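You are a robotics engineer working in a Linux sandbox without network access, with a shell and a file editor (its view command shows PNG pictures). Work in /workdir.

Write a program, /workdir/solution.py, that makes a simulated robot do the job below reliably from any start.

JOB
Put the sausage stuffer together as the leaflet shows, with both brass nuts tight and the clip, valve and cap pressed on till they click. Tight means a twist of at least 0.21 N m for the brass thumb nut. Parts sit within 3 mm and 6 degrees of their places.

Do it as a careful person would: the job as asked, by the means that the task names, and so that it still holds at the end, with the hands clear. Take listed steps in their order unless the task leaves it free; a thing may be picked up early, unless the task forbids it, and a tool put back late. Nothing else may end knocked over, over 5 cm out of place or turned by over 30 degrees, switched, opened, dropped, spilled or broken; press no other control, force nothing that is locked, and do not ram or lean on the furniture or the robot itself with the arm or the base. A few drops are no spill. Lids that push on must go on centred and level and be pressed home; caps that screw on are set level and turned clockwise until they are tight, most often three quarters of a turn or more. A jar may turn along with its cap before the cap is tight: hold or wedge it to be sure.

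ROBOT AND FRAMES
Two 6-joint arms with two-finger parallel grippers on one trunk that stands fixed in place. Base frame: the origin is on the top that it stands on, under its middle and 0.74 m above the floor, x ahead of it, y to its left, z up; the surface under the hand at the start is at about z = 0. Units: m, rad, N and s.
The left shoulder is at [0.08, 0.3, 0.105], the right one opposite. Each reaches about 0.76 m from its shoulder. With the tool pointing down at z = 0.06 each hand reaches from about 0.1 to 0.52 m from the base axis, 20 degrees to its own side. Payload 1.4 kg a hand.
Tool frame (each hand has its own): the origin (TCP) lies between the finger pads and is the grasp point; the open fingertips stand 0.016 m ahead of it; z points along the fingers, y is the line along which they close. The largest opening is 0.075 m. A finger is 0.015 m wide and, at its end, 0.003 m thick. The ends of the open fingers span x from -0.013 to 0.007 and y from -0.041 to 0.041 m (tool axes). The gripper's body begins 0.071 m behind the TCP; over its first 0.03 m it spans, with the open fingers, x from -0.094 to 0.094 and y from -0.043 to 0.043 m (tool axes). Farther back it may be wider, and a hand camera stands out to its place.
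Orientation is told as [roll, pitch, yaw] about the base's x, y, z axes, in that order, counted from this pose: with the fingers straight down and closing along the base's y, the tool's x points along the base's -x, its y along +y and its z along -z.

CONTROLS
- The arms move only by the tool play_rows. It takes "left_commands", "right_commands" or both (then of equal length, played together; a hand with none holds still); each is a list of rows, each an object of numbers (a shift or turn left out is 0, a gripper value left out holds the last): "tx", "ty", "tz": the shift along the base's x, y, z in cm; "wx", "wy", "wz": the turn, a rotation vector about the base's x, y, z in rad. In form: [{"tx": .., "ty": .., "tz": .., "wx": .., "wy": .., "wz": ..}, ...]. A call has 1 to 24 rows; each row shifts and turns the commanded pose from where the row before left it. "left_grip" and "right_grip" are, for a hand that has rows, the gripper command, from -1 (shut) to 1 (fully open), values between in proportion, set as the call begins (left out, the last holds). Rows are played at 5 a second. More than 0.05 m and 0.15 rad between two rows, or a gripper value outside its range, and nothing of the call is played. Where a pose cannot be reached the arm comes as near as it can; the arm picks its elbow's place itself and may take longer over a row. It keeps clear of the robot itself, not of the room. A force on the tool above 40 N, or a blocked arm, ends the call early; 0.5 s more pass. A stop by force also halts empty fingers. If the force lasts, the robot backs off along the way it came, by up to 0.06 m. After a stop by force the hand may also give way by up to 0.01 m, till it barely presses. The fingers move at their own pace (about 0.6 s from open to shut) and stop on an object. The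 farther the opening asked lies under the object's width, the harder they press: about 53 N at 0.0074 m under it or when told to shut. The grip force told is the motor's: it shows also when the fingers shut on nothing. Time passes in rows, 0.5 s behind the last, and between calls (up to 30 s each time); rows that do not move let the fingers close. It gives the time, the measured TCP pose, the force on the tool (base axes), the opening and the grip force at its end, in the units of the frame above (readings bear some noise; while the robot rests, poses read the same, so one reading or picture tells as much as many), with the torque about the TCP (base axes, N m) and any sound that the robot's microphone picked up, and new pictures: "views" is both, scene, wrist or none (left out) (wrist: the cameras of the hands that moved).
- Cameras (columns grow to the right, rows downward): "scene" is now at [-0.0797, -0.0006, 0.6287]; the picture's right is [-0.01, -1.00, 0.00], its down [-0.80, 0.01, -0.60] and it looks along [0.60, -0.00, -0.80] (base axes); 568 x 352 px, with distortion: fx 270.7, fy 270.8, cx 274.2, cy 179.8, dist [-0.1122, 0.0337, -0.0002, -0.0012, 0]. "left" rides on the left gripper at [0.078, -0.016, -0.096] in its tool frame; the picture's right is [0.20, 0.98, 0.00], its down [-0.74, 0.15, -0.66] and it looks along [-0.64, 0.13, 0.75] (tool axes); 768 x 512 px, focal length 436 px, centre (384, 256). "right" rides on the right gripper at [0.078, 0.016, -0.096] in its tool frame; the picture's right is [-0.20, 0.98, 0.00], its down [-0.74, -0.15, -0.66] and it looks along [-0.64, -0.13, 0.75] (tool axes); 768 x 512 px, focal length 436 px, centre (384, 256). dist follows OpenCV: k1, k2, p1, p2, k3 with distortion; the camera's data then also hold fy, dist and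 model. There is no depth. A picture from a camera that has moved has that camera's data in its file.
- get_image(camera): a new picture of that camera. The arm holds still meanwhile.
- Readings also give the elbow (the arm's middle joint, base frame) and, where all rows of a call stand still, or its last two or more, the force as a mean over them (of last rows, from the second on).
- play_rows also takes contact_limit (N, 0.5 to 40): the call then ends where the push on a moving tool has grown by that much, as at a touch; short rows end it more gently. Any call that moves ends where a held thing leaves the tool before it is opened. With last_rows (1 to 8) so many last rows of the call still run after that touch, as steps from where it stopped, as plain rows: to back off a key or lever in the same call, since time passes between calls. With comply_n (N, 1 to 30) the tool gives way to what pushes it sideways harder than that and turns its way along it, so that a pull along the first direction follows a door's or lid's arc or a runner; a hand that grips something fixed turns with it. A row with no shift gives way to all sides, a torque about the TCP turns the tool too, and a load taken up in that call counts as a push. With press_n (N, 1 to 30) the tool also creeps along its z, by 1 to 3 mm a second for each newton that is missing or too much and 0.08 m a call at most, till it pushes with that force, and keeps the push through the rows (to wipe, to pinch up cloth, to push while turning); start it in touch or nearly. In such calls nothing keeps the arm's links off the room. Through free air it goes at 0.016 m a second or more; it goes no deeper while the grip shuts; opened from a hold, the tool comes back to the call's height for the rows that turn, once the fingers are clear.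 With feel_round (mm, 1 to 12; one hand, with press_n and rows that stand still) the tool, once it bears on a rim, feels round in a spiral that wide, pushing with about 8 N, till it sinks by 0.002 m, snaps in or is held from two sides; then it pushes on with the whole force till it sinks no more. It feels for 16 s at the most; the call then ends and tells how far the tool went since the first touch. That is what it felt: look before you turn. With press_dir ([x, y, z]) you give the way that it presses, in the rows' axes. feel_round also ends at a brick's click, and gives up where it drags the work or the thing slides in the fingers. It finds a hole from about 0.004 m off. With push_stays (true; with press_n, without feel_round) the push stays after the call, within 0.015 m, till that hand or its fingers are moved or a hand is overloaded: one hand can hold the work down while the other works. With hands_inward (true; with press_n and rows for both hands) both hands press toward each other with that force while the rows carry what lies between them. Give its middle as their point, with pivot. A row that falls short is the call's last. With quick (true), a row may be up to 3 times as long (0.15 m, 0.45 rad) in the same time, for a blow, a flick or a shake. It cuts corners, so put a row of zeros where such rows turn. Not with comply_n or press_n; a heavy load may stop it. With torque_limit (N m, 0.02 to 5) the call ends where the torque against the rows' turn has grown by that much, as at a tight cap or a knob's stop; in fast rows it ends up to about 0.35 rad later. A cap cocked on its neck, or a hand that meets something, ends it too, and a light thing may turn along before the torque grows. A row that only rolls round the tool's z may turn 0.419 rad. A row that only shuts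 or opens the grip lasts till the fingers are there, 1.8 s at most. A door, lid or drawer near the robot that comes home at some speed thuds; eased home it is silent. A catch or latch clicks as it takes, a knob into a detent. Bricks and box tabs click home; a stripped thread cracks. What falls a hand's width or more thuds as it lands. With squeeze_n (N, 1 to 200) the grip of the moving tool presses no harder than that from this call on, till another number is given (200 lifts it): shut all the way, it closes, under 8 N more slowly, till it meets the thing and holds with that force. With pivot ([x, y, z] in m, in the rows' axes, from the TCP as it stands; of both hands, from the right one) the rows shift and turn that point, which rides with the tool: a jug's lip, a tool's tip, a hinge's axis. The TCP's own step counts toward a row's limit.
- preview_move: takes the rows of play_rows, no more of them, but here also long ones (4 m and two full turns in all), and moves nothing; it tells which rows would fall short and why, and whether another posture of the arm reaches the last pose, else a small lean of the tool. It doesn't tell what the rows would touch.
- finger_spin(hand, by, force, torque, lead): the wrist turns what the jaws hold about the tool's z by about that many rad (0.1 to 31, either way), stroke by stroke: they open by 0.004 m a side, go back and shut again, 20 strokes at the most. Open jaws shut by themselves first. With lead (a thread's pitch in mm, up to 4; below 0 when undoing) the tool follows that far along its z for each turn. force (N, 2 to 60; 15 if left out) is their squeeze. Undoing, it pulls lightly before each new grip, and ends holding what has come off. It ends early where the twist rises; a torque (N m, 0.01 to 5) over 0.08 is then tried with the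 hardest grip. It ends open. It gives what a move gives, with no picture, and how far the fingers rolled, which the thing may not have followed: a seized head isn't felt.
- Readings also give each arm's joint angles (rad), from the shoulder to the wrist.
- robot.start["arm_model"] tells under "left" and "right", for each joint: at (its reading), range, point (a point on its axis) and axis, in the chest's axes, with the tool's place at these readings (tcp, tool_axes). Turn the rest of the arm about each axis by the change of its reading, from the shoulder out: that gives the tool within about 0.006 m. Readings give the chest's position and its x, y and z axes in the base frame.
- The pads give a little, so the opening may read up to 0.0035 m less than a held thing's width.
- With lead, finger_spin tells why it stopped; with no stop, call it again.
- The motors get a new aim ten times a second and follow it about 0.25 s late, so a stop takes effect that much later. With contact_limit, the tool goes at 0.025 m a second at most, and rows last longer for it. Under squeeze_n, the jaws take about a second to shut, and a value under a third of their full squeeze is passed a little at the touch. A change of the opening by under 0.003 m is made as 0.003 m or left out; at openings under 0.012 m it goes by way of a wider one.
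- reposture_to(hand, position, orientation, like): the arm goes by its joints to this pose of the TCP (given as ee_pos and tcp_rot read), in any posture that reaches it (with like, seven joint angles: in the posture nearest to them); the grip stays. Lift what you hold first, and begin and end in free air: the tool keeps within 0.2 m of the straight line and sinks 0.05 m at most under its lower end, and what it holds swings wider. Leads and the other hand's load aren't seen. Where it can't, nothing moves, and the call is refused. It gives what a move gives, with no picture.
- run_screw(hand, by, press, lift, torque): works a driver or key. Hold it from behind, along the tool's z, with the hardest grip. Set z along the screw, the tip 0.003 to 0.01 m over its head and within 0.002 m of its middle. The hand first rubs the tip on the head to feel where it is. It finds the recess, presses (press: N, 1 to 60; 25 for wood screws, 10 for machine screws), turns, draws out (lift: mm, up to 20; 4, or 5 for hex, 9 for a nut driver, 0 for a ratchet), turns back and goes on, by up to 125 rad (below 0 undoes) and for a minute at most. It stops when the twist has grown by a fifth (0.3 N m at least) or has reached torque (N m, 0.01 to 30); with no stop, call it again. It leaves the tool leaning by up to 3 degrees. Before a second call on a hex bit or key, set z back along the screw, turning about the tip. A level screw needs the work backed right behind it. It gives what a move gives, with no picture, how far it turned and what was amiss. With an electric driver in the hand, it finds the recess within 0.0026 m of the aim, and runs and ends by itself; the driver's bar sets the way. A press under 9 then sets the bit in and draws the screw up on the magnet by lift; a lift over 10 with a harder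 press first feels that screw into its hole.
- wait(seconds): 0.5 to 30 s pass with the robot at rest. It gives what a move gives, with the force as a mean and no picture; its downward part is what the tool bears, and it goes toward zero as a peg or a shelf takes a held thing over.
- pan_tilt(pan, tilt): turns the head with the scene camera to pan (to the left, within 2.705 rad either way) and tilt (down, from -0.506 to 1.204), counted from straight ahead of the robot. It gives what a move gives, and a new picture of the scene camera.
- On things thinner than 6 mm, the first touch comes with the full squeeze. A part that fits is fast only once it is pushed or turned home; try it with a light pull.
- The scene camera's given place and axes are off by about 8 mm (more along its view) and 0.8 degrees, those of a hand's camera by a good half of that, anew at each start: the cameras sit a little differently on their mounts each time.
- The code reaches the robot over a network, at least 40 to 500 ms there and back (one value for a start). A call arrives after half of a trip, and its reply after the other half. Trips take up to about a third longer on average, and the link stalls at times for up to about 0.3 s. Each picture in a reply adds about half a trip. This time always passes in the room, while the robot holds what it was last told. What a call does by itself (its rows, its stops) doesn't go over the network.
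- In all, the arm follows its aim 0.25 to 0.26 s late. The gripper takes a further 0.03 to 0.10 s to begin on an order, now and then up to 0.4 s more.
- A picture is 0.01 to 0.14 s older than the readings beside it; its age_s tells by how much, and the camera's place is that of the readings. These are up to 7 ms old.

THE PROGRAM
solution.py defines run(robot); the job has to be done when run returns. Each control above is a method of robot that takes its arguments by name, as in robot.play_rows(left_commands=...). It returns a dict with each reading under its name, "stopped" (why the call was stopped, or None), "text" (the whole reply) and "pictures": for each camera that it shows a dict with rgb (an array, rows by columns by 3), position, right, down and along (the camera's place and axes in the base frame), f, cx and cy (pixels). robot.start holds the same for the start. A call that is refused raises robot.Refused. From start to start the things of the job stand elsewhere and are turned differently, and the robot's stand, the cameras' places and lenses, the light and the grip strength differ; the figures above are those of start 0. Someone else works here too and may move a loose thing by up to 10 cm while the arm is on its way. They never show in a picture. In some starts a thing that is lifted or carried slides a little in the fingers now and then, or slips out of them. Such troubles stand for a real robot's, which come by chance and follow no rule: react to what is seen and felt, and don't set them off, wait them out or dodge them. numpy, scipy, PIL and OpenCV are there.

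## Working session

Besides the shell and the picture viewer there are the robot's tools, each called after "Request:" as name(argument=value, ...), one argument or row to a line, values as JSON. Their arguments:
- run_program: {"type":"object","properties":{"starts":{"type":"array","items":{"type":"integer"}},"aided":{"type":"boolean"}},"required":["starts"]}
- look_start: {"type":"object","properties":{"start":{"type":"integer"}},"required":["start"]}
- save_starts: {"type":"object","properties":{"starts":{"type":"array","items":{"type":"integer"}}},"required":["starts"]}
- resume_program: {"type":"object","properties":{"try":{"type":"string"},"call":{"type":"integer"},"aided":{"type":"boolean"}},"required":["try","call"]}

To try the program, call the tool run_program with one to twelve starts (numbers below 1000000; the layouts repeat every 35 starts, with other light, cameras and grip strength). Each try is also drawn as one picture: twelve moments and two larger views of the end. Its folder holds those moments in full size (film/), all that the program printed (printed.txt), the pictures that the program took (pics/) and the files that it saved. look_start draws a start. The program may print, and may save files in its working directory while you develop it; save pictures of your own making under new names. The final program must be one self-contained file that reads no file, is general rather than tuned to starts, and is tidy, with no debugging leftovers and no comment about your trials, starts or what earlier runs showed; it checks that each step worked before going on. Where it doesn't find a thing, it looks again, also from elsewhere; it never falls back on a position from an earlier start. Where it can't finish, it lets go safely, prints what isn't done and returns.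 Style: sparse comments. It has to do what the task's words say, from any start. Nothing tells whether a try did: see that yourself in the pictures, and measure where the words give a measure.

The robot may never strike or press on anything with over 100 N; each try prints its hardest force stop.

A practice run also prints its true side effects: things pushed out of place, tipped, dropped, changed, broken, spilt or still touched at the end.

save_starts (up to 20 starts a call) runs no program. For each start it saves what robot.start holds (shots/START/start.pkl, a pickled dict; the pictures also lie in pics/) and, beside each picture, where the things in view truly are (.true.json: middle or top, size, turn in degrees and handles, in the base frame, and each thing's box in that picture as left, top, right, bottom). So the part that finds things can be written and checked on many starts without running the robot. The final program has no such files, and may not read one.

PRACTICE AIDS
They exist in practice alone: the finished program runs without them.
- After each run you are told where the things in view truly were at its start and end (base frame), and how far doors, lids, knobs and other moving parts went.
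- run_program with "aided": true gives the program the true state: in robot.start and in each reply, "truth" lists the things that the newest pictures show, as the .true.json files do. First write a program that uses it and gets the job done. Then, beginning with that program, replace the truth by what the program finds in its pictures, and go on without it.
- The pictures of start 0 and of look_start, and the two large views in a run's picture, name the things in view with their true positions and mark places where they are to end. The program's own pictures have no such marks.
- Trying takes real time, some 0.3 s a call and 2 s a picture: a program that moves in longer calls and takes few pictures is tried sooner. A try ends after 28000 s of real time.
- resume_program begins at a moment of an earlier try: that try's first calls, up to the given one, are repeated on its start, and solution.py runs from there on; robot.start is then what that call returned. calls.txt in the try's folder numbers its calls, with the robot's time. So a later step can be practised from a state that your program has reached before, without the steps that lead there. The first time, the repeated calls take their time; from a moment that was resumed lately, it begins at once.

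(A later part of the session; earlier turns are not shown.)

```bash
cd /workdir; cat runs/009_start12/out.txt | cut -c1-600
```

```text
settle  4.4/1.10 1.5/0.23 0.9/0.32 1.2/0.40 1.2/0.45 2.2/0.32
settle  6.6/1.74 1.2/0.41 1.4/0.61 2.2/0.65 2.2/0.63 2.0/0.61
settle  1.2/0.59 1.4/0.59 1.4/0.46 2.1/0.31 1.0/0.22 0.6/0.35
settle  3.7/0.90 0.8/0.29 0.8/0.41 0.8/0.23 0.9/0.23 0.9/0.38
settle  3.4/0.82 2.5/0.79 1.3/0.16 0.2/0.35 0.9/0.46 2.3/0.30
settle  4.2/1.34 0.6/0.20 1.0/0.18 0.3/0.33 0.5/0.43 0.4/0.32
above [169.2 -99.6  42. ] [ 0.   -0.11 45.49] [0.4, -1.3, 2.2] [-0.05, 0.06, -0.02] 58.3 None
touch2 [169.6 -99.6  17.5] [ 0.11 -0.11 45.38] [-1.9, -2.7, 0.2] [0.04, -0.03, -0.02] 61.9 stopped in row 14 (right hand): the force on the tool changed by as much as was asked; the commanded pose now lies on the row's line, as far along as the tool got
wait [169.9 -99.3  17.7] [ 0.   -0.11 45.38] [-2.0, -2.4, -1.1] [0.01, 0.03, 0.01] 63.1 None
push2 [169.9 -99.3  17.2] [ 0.    0.   45.38] [-1.8, -3.2, 4.2] [0.02, -0.03, 0.03] 64.4 None
push2 [169.6 -99.3  16.8] [ 0.    0.11 45.38] [-0.3, -0.4, 12.5] [-0.03, -0.02, 0.01] 65.7 None
push2 [169.6 -99.4  16.6] [ 0.    0.11 45.38] [0.8, 2.6, 16.0] [-0.08, -0.02, 0.05] 67.0 None
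up [171.4 -96.8  29.4] [ 0.11 -0.52 45.49] [0.2, 0.2, -2.2] [0.05, 0.02, 0.01] 68.5 None
touch5 [169.7 -99.6  17.2] [ 0.11 -0.17 45.38] [-0.9, -2.1, 0.4] [0.04, -0.02, 0.02] 71.3 stopped in row 10 (right hand): the force on the tool changed by as much as was asked; the commanded pose now lies on the row's line, as far along as the tool got
wait [169.4 -99.1  17.3] [ 0.   -0.29 45.49] [-1.1, -3.5, -0.5] [0.02, 0.07, 0.01] 72.5 None
push2 [169.7 -99.3  17. ] [ 0.   -0.29 45.49] [1.1, 1.5, 4.9] [-0.06, 0.08, -0.02] 73.8 None
push2 [169.4 -99.3  16.8] [ 0.   -0.23 45.49] [-0.5, -1.5, 12.5] [0.04, -0.02, -0.04] 75.1 None
push2 [169.2 -99.4  16.6] [ 0.   -0.11 45.49] [0.9, 1.0, 17.3] [-0.1, 0.02, 0.01] 76.4 None
up [170.8 -97.   29.4] [ 0.11 -0.57 45.61] [0.2, -0.5, -2.7] [0.06, 0.01, 0.0] 78.0 None
press8 [169.3 -99.4  17.1] [ 0.   -0.11 45.49] [-0.5, 0.8, 6.8] [-0.02, -0.01, 0.01] 81.7 None
['time_s: 81.7', "right joints allow a turn about the tool's z of: [1.92, -2.443]"]
wait [169.3 -99.4  17.1] [ 0.   -0.11 45.49] [0.4, 0.7, 6.5] [-0.05, 0.05, -0.01] 82.9 None
feel [ 170.8 -100.2   16.9] [ 0.97  0.23 44.81] [0.0, 4.1, 9.7] [-0.1, 0.05, 0.03] 99.9 None
['time_s: 99.9', "right joints allow a turn about the tool's z of: [1.92, -2.443]", 'the right tool went since the first touch: [0.0002, -0.0001, 0.0]']
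up [175.7 -99.5  51.6] [ 0.11 -0.8  44.92] [0.1, 0.1, -3.3] [0.09, 0.05, -0.03] 101.4 None
shove [268.6 -68.7  23.6] [-0.23  0.69 46.41] [-3.5, -4.0, -0.2] [-0.01, -0.02, 0.0] 105.5 None
shove [269.2 -62.3  23.6] [-0.23  0.46 46.87] [-2.8, -4.0, -0.9] [0.01, -0.01, 0.06] 107.0 None
shove [269.3 -57.3  23. ] [-0.17  0.17 46.81] [-3.2, -4.2, -0.8] [0.02, -0.02, 0.07] 108.5 None
shove [269.9 -52.2  22.7] [-0.11  0.11 46.81] [-2.6, -4.2, 0.3] [0.02, -0.06, 0.05] 110.1 None
shove [270.  -46.9  22.8] [-0.11  0.23 46.93] [-2.9, -4.7, -0.6] [0.03, -0.02, 0.04] 111.6 None
shove [269.4 -45.5  23.4] [-0.74  0.74 46.98] [-2.7, -5.5, -1.0] [0.05, 0.03, 0.02] 113.1 None
shove [269.2 -44.7  23.9] [-1.32  1.6  47.1 ] [-2.6, -7.6, -0.7] [0.01, -0.02, 0.05] 114.6 None
shove [268.6 -43.1  25.5] [-1.89  2.41 47.21] [1.7, -5.3, 2.2] [0.04, 0.03, 0.01] 116.1 None
shove [267.9 -42.4  26. ] [-2.64  3.21 47.38] [-2.5, -9.3, 0.1] [0.05, 0.03, 0.0] 117.7 None
shove [267.7 -41.7  26.7] [-3.27  3.9  47.5 ] [-1.4, -11.4, 0.2] [0.01, 0.02, 0.01] 119.2 None
```

```bash
cd /workdir; ls; ls src dev; wc -l src/* dev/*.py
```

```text
dev
pics
runs
shots
solution.py
src
start0
tab.py
dev:
ba.py
base0.py
eng.py
fit_fingers.py
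fit_frame.py
fit_kin.py
fit_parts.py
fitfk.py
mont.py
params.json
shapes_p.py
tab.py

src:
a_geometry.py
c_camera.py
  220 src/a_geometry.py
   92 src/c_camera.py
   94 dev/ba.py
   77 dev/base0.py
   18 dev/eng.py
   28 dev/fit_fingers.py
   16 dev/fit_frame.py
   35 dev/fit_kin.py
   32 dev/fit_parts.py
   30 dev/fitfk.py
   14 dev/mont.py
   68 dev/shapes_p.py
   15 dev/tab.py
  739 total
```

```bash
cd /workdir; cat src/a_geometry.py src/c_camera.py
```

```text
"""Assembles the sausage stuffer: model-based vision, planned grasps and guarded insertions."""
import itertools

import cv2
import numpy as np
from scipy import ndimage
from scipy.spatial import cKDTree

MM = 1e-3
DEG = np.pi / 180
EX, EY, EZ = np.eye(3)


# ---------------------------------------------------------------- poses

def norm(v):
    return np.linalg.norm(v, axis=-1)


def unit(v):
    v = np.asarray(v, float)
    return v / np.maximum(np.linalg.norm(v, axis=-1, keepdims=True), 1e-12)


def rot(w):
    return cv2.Rodrigues(np.asarray(w, float))[0]


def rotvec(R):
    w = np.array([R[2, 1] - R[1, 2], R[0, 2] - R[2, 0], R[1, 0] - R[0, 1]]) / 2
    angle = np.arctan2(norm(w), (np.trace(R) - 1) / 2)
    return unit(w) * angle if angle < 3 else cv2.Rodrigues(np.array(R))[0].ravel()


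def rx(a):
    c, s = np.cos(a), np.sin(a)
    return np.array([[1, 0, 0], [0, c, -s], [0, s, c]])


def ry(a):
    c, s = np.cos(a), np.sin(a)
    return np.array([[c, 0, s], [0, 1, 0], [-s, 0, c]])


def rz(a):
    c, s = np.cos(a), np.sin(a)
    return np.array([[c, -s, 0], [s, c, 0], [0, 0, 1]])


def pose(p=(0, 0, 0), R=None):
    T = np.eye(4)
    T[:3, 3] = p
    if R is not None:
        T[:3, :3] = R
    return T


def inv(T):
    return pose(-T[:3, :3].T @ T[:3, 3], T[:3, :3].T)


def apply(T, points):
    return np.asarray(points) @ T[:3, :3].T + T[:3, 3]


def shifted(T, d):
    return pose(T[:3, 3] + d, T[:3, :3])


def turned(T, w, about):
    R = rot(w)
    return pose(about + R @ (T[:3, 3] - about), R @ T[:3, :3])


def nudge(d):
    return pose(d[:3], rot(d[3:]))


def skew(v):
    return np.array([[0, -v[2], v[1]], [v[2], 0, -v[0]], [-v[1], v[0], 0]])


def adjoint(T):
    A = np.zeros((6, 6))
    A[:3, :3] = A[3:, 3:] = T[:3, :3]
    A[:3, 3:] = skew(T[:3, 3]) @ T[:3, :3]
    return A


def swing(a, b):
    """The shortest turn, as a rotation vector, that takes direction a to b."""
    w = np.cross(a, b)
    return unit(w) * np.arctan2(norm(w), np.dot(a, b))


def wrap(a):
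    return (a + np.pi) % (2 * np.pi) - np.pi


# ---------------------------------------------------------------- meshes

def filleted(corners, steps=4):
    """Turns (x, y[, radius]) corners into a polyline with arcs."""
    out = []
    for i, c in enumerate(corners):
        p = np.array(c[:2], float)
        if len(c) < 3:
            out.append(p)
            continue
        a, b = (unit(np.array(corners[k % len(corners)][:2]) - p) for k in (i - 1, i + 1))
        half = np.arccos(a @ b) / 2
        centre = p + unit(a + b) * c[2] / np.sin(half)
        u, v = (p + d * c[2] / np.tan(half) - centre for d in (a, b))
        out += [centre + c[2] * unit(u + (v - u) * t) for t in np.linspace(0, 1, steps + 1)]
    return np.array(out)


def lathe(profile, at=(0, 0, 0), R=np.eye(3), n=36, lobes=0.0):
    """A turned solid; the (r, z) profile runs out along the foot and up the outside."""
    a = np.arange(n) * 2 * np.pi / n
    rings = [np.c_[r * np.cos(a), r * np.sin(a), np.full(n, z)] for r, z in filleted(profile)]
    return np.array(rings) @ R.T + at


def slab(width, depth, corner, profile, at=(0, 0, 0), R=np.eye(3)):
    """A rounded rectangle swept along an (inset, z) profile; an inset of 99 closes it."""
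    rings = []
    for inset, z in filleted(profile):
        w, d = max(width / 2 - inset, 1e-3), max(depth / 2 - inset, 1e-3)
        r = np.clip(corner - inset, 1e-4, min(w, d) / 2)
        loop = filleted([(w, -d, r), (w, d, r), (-w, d, r), (-w, -d, r)])
        rings.append(np.c_[loop, np.full(len(loop), z)])
    return np.array(rings) @ R.T + at


def prism(outline, z0, z1, at=(0, 0, 0), R=np.eye(3)):
    loop = filleted(outline)
    middle = np.tile(loop.mean(0), (len(loop), 1))
    rings = [np.c_[xy, np.full(len(loop), z)] for xy, z in ((middle, z0), (loop, z0), (loop, z1), (middle, z1))]
    return np.array(rings) @ R.T + at


def box(x0, x1, y0, y1, z0, z1):
    (x0, x1), (y0, y1) = sorted((x0, x1)), sorted((y0, y1))
    return prism([(x1, y0), (x1, y1), (x0, y1), (x0, y0)], z0, z1)


def arc_wall(r0, r1, z0, z1, a0, a1, at, n=48):
    section = [(r0, z0), (r0, z1), (r1, z1), (r1, z0)]
    rings = [[(r * np.cos(a), r * np.sin(a), z) for r, z in section] for a in np.linspace(a0, a1, n)]
    return np.array(rings) + at


class Mesh:
    """Quads and edges of some lofts, given in mm as (colour, rings) pairs."""

    def __init__(self, lofts):
        quads, normals, ends, sides, colours, edge_colours = [], [], [], [], [], []
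        for colour, G in lofts:
            G = G * MM
            H = np.roll(G, -1, 1)
            N = unit(np.cross(H[1:] - G[:-1], G[1:] - H[:-1]))
            quads.append(np.stack([G[:-1], H[:-1], H[1:], G[1:]], 2).reshape(-1, 4, 3))
            normals.append(N.reshape(-1, 3))
            colours += [colour] * len(normals[-1])
            rim = np.concatenate([np.zeros_like(N[:1]), N, np.zeros_like(N[:1])])
            for a, b, m, n in ((G, H, rim[:-1], rim[1:]), (G[:-1], G[1:], np.roll(N, 1, 1), N)):
                ends.append(np.stack([a, b], 2).reshape(-1, 2, 3))
                sides.append(np.stack([m, n], 2).reshape(-1, 2, 3))
                edge_colours += [colour] * len(ends[-1])
        self.quads, self.normals = np.concatenate(quads), np.concatenate(normals)
        self.ends, self.sides = np.concatenate(ends), np.concatenate(sides)
        self.colours, self.edge_colours = np.array(colours), np.array(edge_colours)
        self.area = norm(np.cross(self.quads[:, 2] - self.quads[:, 0], self.quads[:, 3] - self.quads[:, 1])) / 2
        self.real = norm(self.ends[:, 1] - self.ends[:, 0]) > 0.05 * MM
        self.crease = (self.sides[:, 0] * self.sides[:, 1]).sum(1) < np.cos(33 * DEG)
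        self.vertices = np.unique(self.quads.reshape(-1, 3).round(5), axis=0)
        self.centre = (self.vertices.min(0) + self.vertices.max(0)) / 2
        self.radius = norm(self.vertices - self.centre).max()

    def surface(self, step):
        """Evenly spread surface points with their normals and colours."""
        q = self.quads
        nu = np.ceil(np.maximum(norm(q[:, 1] - q[:, 0]), norm(q[:, 2] - q[:, 3])) / step * 1.5).astype(int)
        nv = np.ceil(np.maximum(norm(q[:, 3] - q[:, 0]), norm(q[:, 2] - q[:, 1])) / step * 1.5).astype(int)
        count = nu * nv * (self.area > 1e-9)
        face = np.repeat(np.arange(len(q)), count)
        k = np.arange(len(face)) - np.repeat(np.cumsum(count) - count, count)
        u, v = ((k % nu[face] + 0.5) / nu[face])[:, None], ((k // nu[face] + 0.5) / nv[face])[:, None]
        p = (q[face, 0] * (1 - u) + q[face, 1] * u) * (1 - v) + (q[face, 3] * (1 - u) + q[face, 2] * u) * v
        keep = np.unique(np.floor(p / step).astype(int), axis=0, return_index=True)[1]
        return p[keep], self.normals[face[keep]], self.colours[face[keep]]

    def outline(self, eye):
        """Edges that show as lines from a point in the mesh's own frame, and which of them are contours."""
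        facing = (self.sides * (eye - self.ends[:, :1])).sum(2) > 0
        contour = facing[:, 0] != facing[:, 1]
        index = np.flatnonzero(self.real & (contour | (self.crease & facing.any(1))))
        return index, contour[index]

    def first_hit(self, T, rays):
        """Depth at which camera rays (z = 1) meet the mesh, posed at T in the camera's frame."""
        depth = np.full(len(rays), np.inf)
        centre = apply(T, self.centre)
        near = np.flatnonzero(norm(np.cross(unit(rays), centre)) < self.radius)
        if not len(near):
            return depth
        eye = inv(T)[:3, 3]
        offset = (self.normals * (self.quads[:, 0] - eye)).sum(1)
        front = (offset < 0) & (self.area > 1e-9)
        q = self.quads[front] - eye
        walls = np.cross(np.roll(q, -1, 1), q).astype(np.float32)
        d = rays[near] @ T[:3, :3]
        inside = np.ones((len(d), len(q)), bool)
        for k in range(4):
            inside &= d.astype(np.float32) @ walls[:, k].T >= -1e-11
        i, j = np.nonzero(inside)
        t = offset[front][j] / np.minimum((d[i] * self.normals[front][j]).sum(1), -1e-9)
        np.minimum.at(depth, near[i], t)
        return depth


# ---------------------------------------------------------------- pictures

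class Picture:
    def __init__(self, data):
        self.rgb = np.ascontiguousarray(data['rgb'], np.uint8)
        self.told = pose(data['position'], np.array([data['right'], data['down'], data['along']]).T)
        u, _, vt = np.linalg.svd(self.told[:3, :3])
        self.told[:3, :3] = u @ vt
        self.size = np.array(self.rgb.shape[1::-1])
        self.f, self.c = data['f'], np.array([data['cx'], data['cy']]) - 0.5
        if data.get('dist') is not None:
            K = np.array([[self.f, 0, self.c[0]], [0, data.get('fy', self.f), self.c[1]], [0, 0, 1]])
            self.f, self.size = self.f * 2, np.array([1300, 800])
            self.c = (self.size - 1) / 2
            ideal = np.array([[self.f, 0, self.c[0]], [0, self.f, self.c[1]], [0, 0, 1]])
            maps = cv2.initUndistortRectifyMap(K, np.asarray(data['dist'], float), None, ideal,
                                               tuple(self.size), cv2.CV_32FC1)
            self.rgb = cv2.remap(self.rgb, *maps, cv2.INTER_CUBIC)
        self.tones = cv2.GaussianBlur(np.log(self.rgb.astype(np.float32) + 25), (0, 0), 0.7)

    def project(self, points):
        return points[..., :2] / np.maximum(points[..., 2:], 1e-3) * self.f + self.c

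    def rays(self, pixels):
        pixels = np.asarray(pixels, float)
        return np.concatenate([(pixels - self.c) / self.f, np.ones_like(pixels[..., :1])], -1)

    def contains(self, pixels, border=3):
        return ((pixels > border) & (pixels < self.size - 1 - border)).all(-1)

    def sample(self, image, pixels):
        pixels = pixels.astype(np.float32)
        return cv2.remap(image, pixels[..., 0], pixels[..., 1], cv2.INTER_LINEAR, borderMode=cv2.BORDER_REPLICATE)


class Edges:
    """Sample points on the lines that one body shows in a picture."""

    def __init__(self, picture, mesh, T, blockers, spacing=4.0):
        index, contour = mesh.outline(inv(T)[:3, 3])
        ends = apply(T, mesh.ends[index])
        length = np.minimum(norm(np.diff(picture.project(ends), axis=1)[:, 0]), 900) / spacing
        count = np.where((ends[..., 2] > 0.02).all(1), np.maximum(np.round(length), 1), 0).astype(int)
        k = np.repeat(np.arange(len(index)), count)
        t = (np.arange(len(k)) - np.repeat(np.cumsum(count) - count, count) + 0.5) / count[k]
        p = ends[k, 0] + (ends[k, 1] - ends[k, 0]) * t[:, None]
        keep = picture.contains(picture.project(p))
        k, t, p = k[keep], t[keep], p[keep]
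        normal = unit(np.cross(ends[k, 0], ends[k, 1])[:, :2])
        hidden = np.zeros(len(p), bool)
        for other, U in [(mesh, T), *blockers]:
            rays = p / p[:, 2:]
            step = np.c_[normal, np.zeros(len(p))] * (0.4 if other is mesh else 2.0) / picture.f
            hits = other.first_hit(U, np.r_[rays + step, rays - step]).reshape(2, -1) < p[:, 2] - 1.5 * MM
            hidden |= hits.all(0) if other is mesh else hits.any(0)
        k, t = k[~hidden], t[~hidden]
        self.index, self.t, self.contour = index[k], t, contour[k]
        a, b = mesh.ends[self.index, 0], mesh.ends[self.index, 1]
        self.points, self.normal = a + (b - a) * t[:, None], normal[~hidden]
        self.weight = np.minimum(length[k] / count[k], 1.0)
        self.pixels = picture.project(p[~hidden])

    def search(self, picture, reach):
        """Finds the strongest steps in tone along each sample's normal."""
        along = self.normal[:, ::-1] * [1, -1]
        s = np.arange(-reach - 1.5, reach + 1.6, 0.5)
        line = self.pixels[:, None] + s[:, None] * self.normal[:, None]
        tones = sum(picture.sample(picture.tones, line + o * along[:, None]) for o in (-1.5, 0, 1.5)) / 3
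        slope = tones[:, 2:] - tones[:, :-2]
        grey = slope.mean(2, keepdims=True)
        g = np.sqrt(grey[..., 0] ** 2 + 2.0 * ((slope - grey) ** 2).sum(2))
        left, mid, right = g[:, :-2], g[:, 1:-1], g[:, 2:]
        peak = np.where((mid > left) & (mid >= right), mid, 0)
        best = np.argsort(-peak, 1)[:, :4]
        left, mid, right, self.strength = (np.take_along_axis(v, best, 1) for v in (left, mid, right, peak))
        offset = s[2:-2][best] + 0.25 * (left - right) / np.minimum(left - 2 * mid + right, -1e-9) * (self.strength > 0)
        self.found = offset + (self.pixels * self.normal).sum(1)[:, None]

    def residuals(self, picture, p, scale):
        """Distance of each projected sample to its likeliest step, and how far to trust it."""
        r = self.found - (picture.project(p) * self.normal).sum(1)[:, None]
        clear = self.strength ** 2 / (self.strength ** 2 + 0.03 ** 2)
        fit = clear / (1 + (r / scale) ** 2) ** 2
        best = np.argmax(fit * np.sqrt(self.strength), 1)[:, None]
        return np.take_along_axis(r, best, 1)[:, 0], np.take_along_axis(fit, best, 1)[:, 0]

    def gradient(self, picture, p):
        """Pixels along each normal per metre that the sample moves in the camera's frame."""
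        z = p[:, 2:]
        return picture.f / z * np.c_[self.normal, -(self.normal * p[:, :2]).sum(1, keepdims=True) / z]
```

```bash
cd /workdir; cat dev/base0.py dev/shapes_p.py; cat dev/params.json | python3 -c "import json,sys; d=json.load(sys.stdin); [print(k,{a:round(b,2) for a,b in v.items()}) for k,v in d.items()]"
```

```text
import numpy as np, pickle, cv2
from scipy.spatial.transform import Rotation as Rot
R0=np.diag([-1.,1,-1])
SIDE={'left':1,'right':-1}
LO=np.array([-2.58309,-1.53589,0.03491,-1.53589,0.03491,-2.05949]);HI=np.array([3.01942,2.05949,3.05433,1.53589,3.10669,2.05949])
def rx(t): c,s=np.cos(t),np.sin(t); return np.array([[1,0,0],[0,c,-s],[0,s,c]])
def ry(t): c,s=np.cos(t),np.sin(t); return np.array([[c,0,s],[0,1,0],[-s,0,c]])
def rz(t): c,s=np.cos(t),np.sin(t); return np.array([[c,-s,0],[s,c,0],[0,0,1]])
def rpy2R(r): return Rot.from_euler('xyz',r).as_matrix()@R0
TOOL=np.array([.044,0,.1662])
def fk(h,q):
    s=SIDE[h]
    R=rz(-s*q[0]); p=np.array([.06,s*.3,.105])+R@[.02,0,0]
    R=R@ry(q[1]); p=p+R@[0,0,.264]
    R=R@ry(q[2]); p=p+R@[-.06,0,.245]
    R=R@ry(q[3]); p=p+R@[0,0,.0741]
    R=R@rx(-s*(q[4]-np.pi/2))@rz(-s*q[5])
    return p+R@TOOL,R
def ik(h,p,R):
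    s=SIDE[h]; w=np.array(p)-R@TOOL-[.06,s*.3,.105]
    a=np.arctan2(w[1],w[0]); M=rz(-a)@R
    b=-np.arcsin(np.clip(M[1,2],-1,1)); f=np.arctan2(M[0,2],M[2,2])%(2*np.pi); g=np.arctan2(M[1,0],M[1,1])
    u=np.hypot(w[0],w[1])-.02-.0741*np.sin(f); v=w[2]-.0741*np.cos(f)
    l2=np.hypot(.06,.245); c=(u*u+v*v-.264**2-l2**2)/(2*.264*l2)
    if abs(c)>1: return None
    e=np.arccos(c); q2=np.arctan2(u,v)-np.arctan2(l2*np.sin(e),.264+l2*c); q3=e+np.arctan2(.06,.245)
    return np.array([-s*a,q2,q3,f-q2-q3,np.pi/2-s*b,-s*g])
def margin(q): return -1 if q is None else min((q-LO).min(),(HI-q).min())
CAMP={'left':np.array([.0783,-.0161,-.0962]),'right':np.array([.0783,.0162,-.0967])}
def camR(h):
    s=SIDE[h]; x=np.array([s*.203,.979,0]); z=np.array([-.643,s*.133,.754]); x/=np.linalg.norm(x); z-=x*(x@z); z/=np.linalg.norm(z)
    return np.array([x,np.cross(z,x),z]).T
class A:
    def __init__(s,robot):
        s.r=robot; s.last=robot.start; s.log=[]
    def pose(s,h): return np.array(s.last[h+'_ee_pos']), rpy2R(s.last[h+'_tcp_rot'])
    def q(s,h): return np.array(s.last[h+'_joint angles'])[[0,1,3,4,5,6]]
    def call(s,name,**kw):
        r=getattr(s.r,name)(**kw); s.last={**s.last,**r}; s.log.append((name,kw,s.last)); return s.last
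    def rows(s,poses):
        out=[]
        for (p0,Ra),(p1,Rb) in zip(poses,poses[1:]):
            d=(p1-p0)*100; w=Rot.from_matrix(Rb@Ra.T).as_rotvec()
            out.append(dict(tx=d[0],ty=d[1],tz=d[2],wx=w[0],wy=w[1],wz=w[2]))
        return out
    def go(s,h,p,R,views='none',grip=None,say=True):
        q1=ik(h,p,R)
        if margin(q1)<0.02: print('unreachable',h,p,q1); return False
        q0=ik(h,*s.pose(h))
        for n in range(2,100):
            rows=s.rows([fk(h,q0+(q1-q0)*t) for t in np.linspace(0,1,n)])
            if all(np.linalg.norm([r['tx'],r['ty'],r['tz']])<4 and np.linalg.norm([r['wx'],r['wy'],r['wz']])<.13 for r in rows): break
        rows+=[{'tx':0}]
        for i in range(0,len(rows),24):
            kw={h+'_commands':rows[i:i+24],'views':views if i+24>=len(rows) else 'none'}
            if grip is not None: kw[h+'_grip']=grip
            s.call('play_rows',**kw)
        q,Rq=s.pose(h)
        if say: print(len(s.log),h,'err',np.round((q-p)*1000,1),np.round(np.degrees(Rot.from_matrix(Rq@R.T).as_rotvec()),2),s.last['stopped'],s.last[h+'_ft_force'],s.last['time_s'])
        return True
    def dump(s): pickle.dump(s.log,open('log.pkl','wb'))
def viewpose(h,t,dist,pit,yaw,px=(384,130),roll=0):
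    R=rpy2R([roll,-pit,yaw]); d=np.array([(px[0]-384)/436.4,(px[1]-256)/436.4,1]); d=R@camR(h)@d/np.linalg.norm(d)
    c=np.array(t)-d*dist
    return c-R@CAMP[h],R
def lowest(p,R):
    pts=[[x,y,z] for x in(-.1,.1) for y in(-.045,.045) for z in(-.071,-.13)]+[[0,.041,.016],[0,-.041,.016]]
    return (p+np.array(pts)@R.T)[:,2].min()
GP=np.array([[x,y,z] for x in np.linspace(-.1,.11,8) for y in(-.05,0,.05) for z in(-.071,-.12,-.17)]+[[x*t,y,.016-.087*t] for y in(-.045,0,.045) for t in(0,.3,.6) for x in(-.06,.01)]+[[-.044,0,-.24]])
def clear(h,q,T,rod=True):
    p,R=fk(h,q); P=p+GP@R.T; d=[P[:,2].min()-.045]
    def cyl(c,r,top): d.append(np.hypot(np.maximum(np.hypot(P[:,0]-c[0],P[:,1]-c[1])-r,0),np.maximum(P[:,2]-top,0)).min())
    f=T['stuffer frame']
    for s in(-1,1): cyl(np.array(f['centre'])+rz(np.radians(f['yaw']))@[s*.07,.045,0],.015,.175)
    cyl(T['filled barrel']['centre'],.05,.1); cyl(T['toothed rod']['centre'],.01,.14); cyl([-.03,0],.09,.7)
    d.append((.53+P[:,2]*.2-P[:,0]).min())
    return min(d)
# parametric shapes for dimension fitting (mm)
FRONT=rx(np.pi/2)   # local z -> -y
def frame(p):
    h,cy=p['h'],p['cy']
    L=[('r',slab(p['W'],p['D'],p['pc'],[(120,p['z0']),(0,p['z0'],p['pr']),(0,h,p['pr']),(120,h)],at=(0,-cy,0)))]
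    sec=[(p['r0'],h),(p['r0'],p['rh0']),(p['r2'],p['rh']),(p['r1'],p['rh']),(p['r1'],h)]
    L.append(('r',np.array([[(r*np.cos(a),r*np.sin(a),z) for r,z in sec] for a in np.linspace(-np.pi/2+p['ga']*DEG,1.5*np.pi-p['ga']*DEG,56)])))
    for s in(-1,1):
        L.append(('r',box(s*p['bx0'],s*p['bx1'],p['by0'],p['by1'],h,p['bh'])))
        L.append(('s',lathe([(p['fr'],h),(p['fr'],p['fh0']),(p['por'],p['fh']),(p['por'],p['ph']),(p['sr'],p['ph']),(p['sr'],p['top']-1.3),(p['sr']-1.2,p['top']),(0,p['top'])],at=(s*p['px'],p['py'],0))))
    w,d,t,z=p['w'],p['d'],p['t'],p['wh']
    L.append(('r',np.array([[(sx*(w/2+o),p['wy']+sy*(d/2+o),zz) for sx,sy in((1,-1),(1,1),(-1,1),(-1,-1))] for o,zz in((t,h),(t,z),(0,z),(0,h))])))
    return L
def yoke(p):
    h=p['h']; L=[('r',box(-86,86,-p['w'],p['w'],0,h)),('r',box(p['x0'],p['x1'],-p['bw'],p['bw2'],p['bz'],45))]
    for x,r,z in((-p['px'],p['hr'],h),(p['px'],p['hr'],h),(0,p['rr'],45)): L.append(('k',lathe([(r,z),(r,0)],at=(x,0,0),n=24)))
    L.append(('s',lathe([(p['sr'],p['bw']),(p['sr'],p['sl']),(0,p['sl'])],at=(p['sx'],0,p['sz']),R=FRONT)))
    q=p['q']; L.append(('s',box(p['sx']-q,p['sx']+q,-p['ql'],-p['sl'],p['sz']-q,p['sz']+q)))
    return L
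def crank(p):
    r,q=p['r'],p['q']; L=[('s',lathe([(0,0),(r,0),(r,p['l']),(0,p['l'])],R=FRONT))]
    L.append(('k',np.array([[(sx*q,y,sz*q) for sx,sz in((1,-1),(1,1),(-1,1),(-1,-1))] for y in(0,-p['l'])])))
    L.append(('s',box(8,p['al'],-p['a1'],-p['a0'],-p['ah'],p['ah'])))
    L.append(('k',lathe([(0,p['a1']),(p['h0'],p['a1']),(p['hr2'],p['a1']+p['hc0']),(p['hr'],p['hl']-p['hc']),(p['h1'],p['hl']),(0,p['hl'])],at=(p['hx'],0,0),R=FRONT)))
    return L
def cap(p): return [('k',lathe([(0,0),(p['r'],0),(p['r'],p['h0']),(p['r1'],p['h1']),(p['r2'],p['h2']),(0,p['h'])]))]
def nut(p): return [('y',lathe([(p['hr'],0),(p['nr'],0),(p['nr'],p['nh']),(p['r'],p['nh']),(p['r'],p['h0']),(p['r1'],p['h']),(p['hr'],p['h']),(p['hr'],0)]))]
def valve(p): return [('b',lathe([(0,-p['sl']),(p['sr']-.5,-p['sl']),(p['sr'],-p['sl']+1),(p['sr'],0),(p['r'],0),(p['r'],p['h'],p['f']),(0,p['h'])],n=24))]
def clip(p):
    L=[('k',slab(p['l'],p['w'],p['f'],[(99,p['z']),(0,p['z']),(0,p['h'],p['f']),(99,p['h'])]))]
    return L+[('k',box(s*p['x0'],s*p['x1'],-p['lw'],p['lw'],0,p['z'])) for s in(-1,1)]
def pan(p): return [('s',slab(p['l'],p['w'],p['c'],[(99,0),(0,0,1.),(0,p['h'],p['ch']),(p['t'],p['h'],p['ci']),(p['t'],p['fl'],1.),(99,p['fl'])]))]
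def piston(p):
    r=p['r']; return [('w',lathe([(0,0),(r,0,1.),(r,p['b0'])],n=64)),('b',lathe([(r,p['b0']),(r,p['b1'])],n=64)),
      ('w',lathe([(r,p['b1']),(r,p['h'],p['f']),(p['hr'],p['h'])],n=64)),('w',lathe([(p['hr'],p['h']),(p['hr'],p['top']),(p['ir'],p['top']),(p['ir'],p['h'])])),
      ('w',lathe([(p['vr'],p['h']),(p['vr'],0)],at=(p['vx'],0,0),n=20))]
def horn(p):
    a=p['a']; t=p['t']
    return [('w',prism([(a,-a,p['c']),(a,a,p['c']),(-a,a,p['c']),(-a,-a,p['c'])],0,t,R=FRONT)),('w',lathe([(p['r0'],t),(p['r1'],p['l1']),(p['r2'],p['l']),(p['r3'],p['l']),(p['r3'],60)],R=FRONT))]
def barrel(p):
    L=[('s',lathe([(0,0),(p['r'],0),(p['r'],p['h']),(p['ri'],p['h']),(p['ri'],p['m'])],n=72)),('m',lathe([(p['ri'],p['m']),(0,p['m'])],n=72))]
    L.append(('s',box(-p['bx'],p['bx'],p['y0'],-33,p['z0'],p['z1'])))
    L.append(('s',lathe([(p['or'],-p['y0']),(p['or'],-p['y0']-4)],at=(0,0,p['oz']),R=FRONT,n=24)))
    for s in(-1,1):
        L.append(('s',box(s*p['x0'],s*p['x1'],p['y2'],p['y0'],p['z2'],p['z3'])))
        L.append(('s',box(s*p['x2'],s*p['x0'],p['y2'],p['y1'],p['z2'],p['z4'])))
    L.append(('s',box(-p['x1'],p['x1'],p['y2'],p['y0'],p['z0'],p['z2'])))
    return L
def rod(p): return [('s',lathe([(0,0),(p['r'],0),(p['r'],p['z'],),(p['hr'],p['z']+.5),(p['hr'],128),(p['hr']-1,129),(0,129)],n=20))]
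def board(p): return [('o',slab(270,70,2,[(150,0),(0,0),(0,p['h'],1.5),(150,p['h'])])),('o',lathe([(p['r'],p['h']),(p['r'],34),(p['ri'],34),(p['ri'],p['h'])],at=(-105,p['y'],0))),('o',lathe([(p['vr'],p['h']),(p['vr'],p['vh']),(p['vi'],p['vh']),(p['vi'],p['h'])],at=(p['vx'],p['vy'],0)))]
P0=dict(frame=dict(h=12,cy=45,pc=4,pr=3,dy=0,r0=40.5,r1=45.5,rh=24,ga=38,bx0=23,bx1=29,by0=-48,by1=-34,bh=22,fr=13,fh0=13,fh=16,por=9,ph=147,sr=4,top=171,px=70,py=0,w=74,d=52,t=3,wh=15,wy=-105),
 yoke=dict(h=10,w=16,x0=-20,x1=34,bw=22,bw2=22,bz=9,px=70,hr=4.7,rr=6.5,sr=8,sl=44,sx=16,sz=28,q=4.5,ql=68),
 crank=dict(r=10.5,q=5,l=22,al=80,a0=17,a1=22,ah=7,h0=6,hr=10,hc0=4,hl=65,hc=4,h1=6,hx=70),
 cap=dict(r=11,h0=16,r1=10,h1=18.5,r2=6,h2=20.5,h=21),nut=dict(hr=4,nr=11,nh=4,r=13.6,h0=16,r1=12,h=18),valve=dict(sl=6,sr=2.8,r=7,h=14,f=2),
 clip=dict(l=51,w=15,f=1.5,z=9,h=18,x0=23,x1=26,lw=7),pan=dict(l=72,w=50,c=6,h=14,ch=1,t=3,fl=2),
 piston=dict(r=36,b0=6,b1=11,h=18,f=1.5,hr=11,top=36,ir=5,vr=3,vx=24),horn=dict(a=17,t=4,c=4,r0=13,r1=8.5,l1=34,r2=6.5,l=86,r3=5.3),
 barrel=dict(r=39.5,h=95,ri=37,m=70,bx=21,y0=-43,z0=2,z1=42,**{'or':10},oz=23,x0=17.7,x1=22,y2=-52,z2=6,z3=42,x2=14,y1=-48.5,z4=39),rod=dict(r=5,z=115,hr=6),
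 board=dict(h=10,r=13,ri=6.5,y=0,vr=7,vh=16,vi=3,vx=-60,vy=0))
def fingers(p,w=75):
    L=[]
    st=[(-57,p['b3'],p['f3'],p['i3'],p['o3']),(p['z2'],p['b2'],p['f2'],0,p['o2']),(p['z0'],p['b0'],p['f0'],0,p['o0']),(16,p['b1'],p['f1'],p['i1'],p['o1'])]
    for s in(-1,1):
        R=[[(f,s*(w/2+i),z),(f,s*(w/2+o),z),(b,s*(w/2+i+(o-i)*p['th']),z),(b,s*(w/2+i),z)][::s] for z,b,f,i,o in st]
        R.append([np.mean(R[-1],0)]*4)
        L.append(('k',np.array(R)))
    return L
P0['fingers']=dict(b3=-62,f3=10,i3=2,o3=23,z2=-13.7,b2=-26.6,f2=8.7,o2=6.3,z0=13.5,b0=-8,f0=7.3,o0=2.4,b1=-6,f1=6.5,i1=.3,o1=1.8,th=.6)
P0['frame']=dict(h=12,z0=0,W=180,D=210,cy=45,pc=3,pr=3,r0=40,r2=41.5,rh0=22,r1=46,rh=24,ga=35.4,bx0=23.6,bx1=29.6,by0=-52,by1=-34.5,bh=26,fr=12,fh0=15,fh=17,por=9,ph=143,sr=3.8,top=171,px=70,py=0,w=75,d=53,t=3,wh=15,wy=-114.5)
fingers {'b3': -65.48, 'f3': 8.89, 'i3': 2.24, 'o3': 24.5, 'z2': -11.8, 'b2': -27.29, 'f2': 8.08, 'o2': 6.35, 'z0': 13.5, 'b0': -9.51, 'f0': 7.54, 'o0': 2.18, 'b1': -3.04, 'f1': 7.17, 'i1': -0.53, 'o1': 1.67, 'th': 0.6}
frame {'h': 14.0, 'z0': 1.21, 'W': 179.28, 'D': 209.24, 'cy': 45.03, 'pc': 3.54, 'pr': 4.45, 'r0': 39.67, 'r2': 39.61, 'rh0': 25.69, 'r1': 46.03, 'rh': 25.77, 'ga': 35.37, 'bx0': 23.43, 'bx1': 29.8, 'by0': -51.64, 'by1': -34.19, 'bh': 27.34, 'fr': 12.09, 'fh0': 17.64, 'fh': 20.11, 'por': 8.94, 'ph': 143.74, 'sr': 3.67, 'top': 171.2, 'px': 70.0, 'py': 0.0, 'w': 74.31, 'd': 52.77, 't': 3.25, 'wh': 16.98, 'wy': -115.12}
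yoke {'h': 9.26, 'w': 15.93, 'x0': -19.79, 'x1': 33.79, 'bw': 22.18, 'bw2': 21.43, 'bz': 10.21, 'px': 70.0, 'hr': 4.83, 'rr': 6.29, 'sr': 9.05, 'sl': 44.09, 'sx': 15.96, 'sz': 28.38, 'q': 4.65, 'ql': 67.98}
crank {'r': 11.05, 'q': 5.49, 'l': 22.25, 'al': 77.18, 'a0': 15.11, 'a1': 19.79, 'ah': 6.39, 'h0': 5.18, 'hr': 10.2, 'hc0': 6.36, 'hl': 64.85, 'hc': 4.51, 'h1': 5.97, 'hx': 70.0, 'hr2': 9.88}
pan {'l': 72.0, 'w': 50.11, 'c': 5.48, 'h': 14.24, 'ch': 0.8, 't': 1.77, 'fl': 2.0, 'ci': 0.8}
piston {'r': 36.0, 'b0': 5.21, 'b1': 10.13, 'h': 17.2, 'f': 0.98, 'hr': 10.99, 'top': 35.19, 'ir': 4.87, 'vr': 3.06, 'vx': 24.44}
horn {'a': 16.88, 't': 3.96, 'c': 4.51, 'r0': 12.57, 'r1': 8.05, 'l1': 32.8, 'r2': 6.6, 'l': 86.0, 'r3': 5.4}
clip {'l': 51.98, 'w': 14.62, 'f': 1.85, 'z': 8.76, 'h': 17.5, 'x0': 22.73, 'x1': 26.0, 'lw': 7.17}
barrel {'r': 39.5, 'h': 95.0, 'ri': 37.31, 'm': 71.0, 'bx': 21.98, 'y0': -45.35, 'z0': 3.25, 'z1': 38.97, 'or': 9.83, 'oz': 25.54, 'x0': 18.01, 'x1': 22.12, 'y2': -53.43, 'z2': 3.36, 'z3': 39.2, 'x2': 13.59, 'y1': -50.62, 'z4': 37.22}
valve {'sl': 4.83, 'sr': 2.73, 'r': 7.0, 'h': 15.47, 'f': 1.95}
nut {'hr': 3.77, 'nr': 11.09, 'nh': 5.09, 'r': 13.6, 'h0': 15.56, 'r1': 11.9, 'h': 18.0}
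cap {'r': 11.0, 'h0': 16.25, 'r1': 10.49, 'h1': 18.13, 'r2': 6.1, 'h2': 20.68, 'h': 21.0}
```

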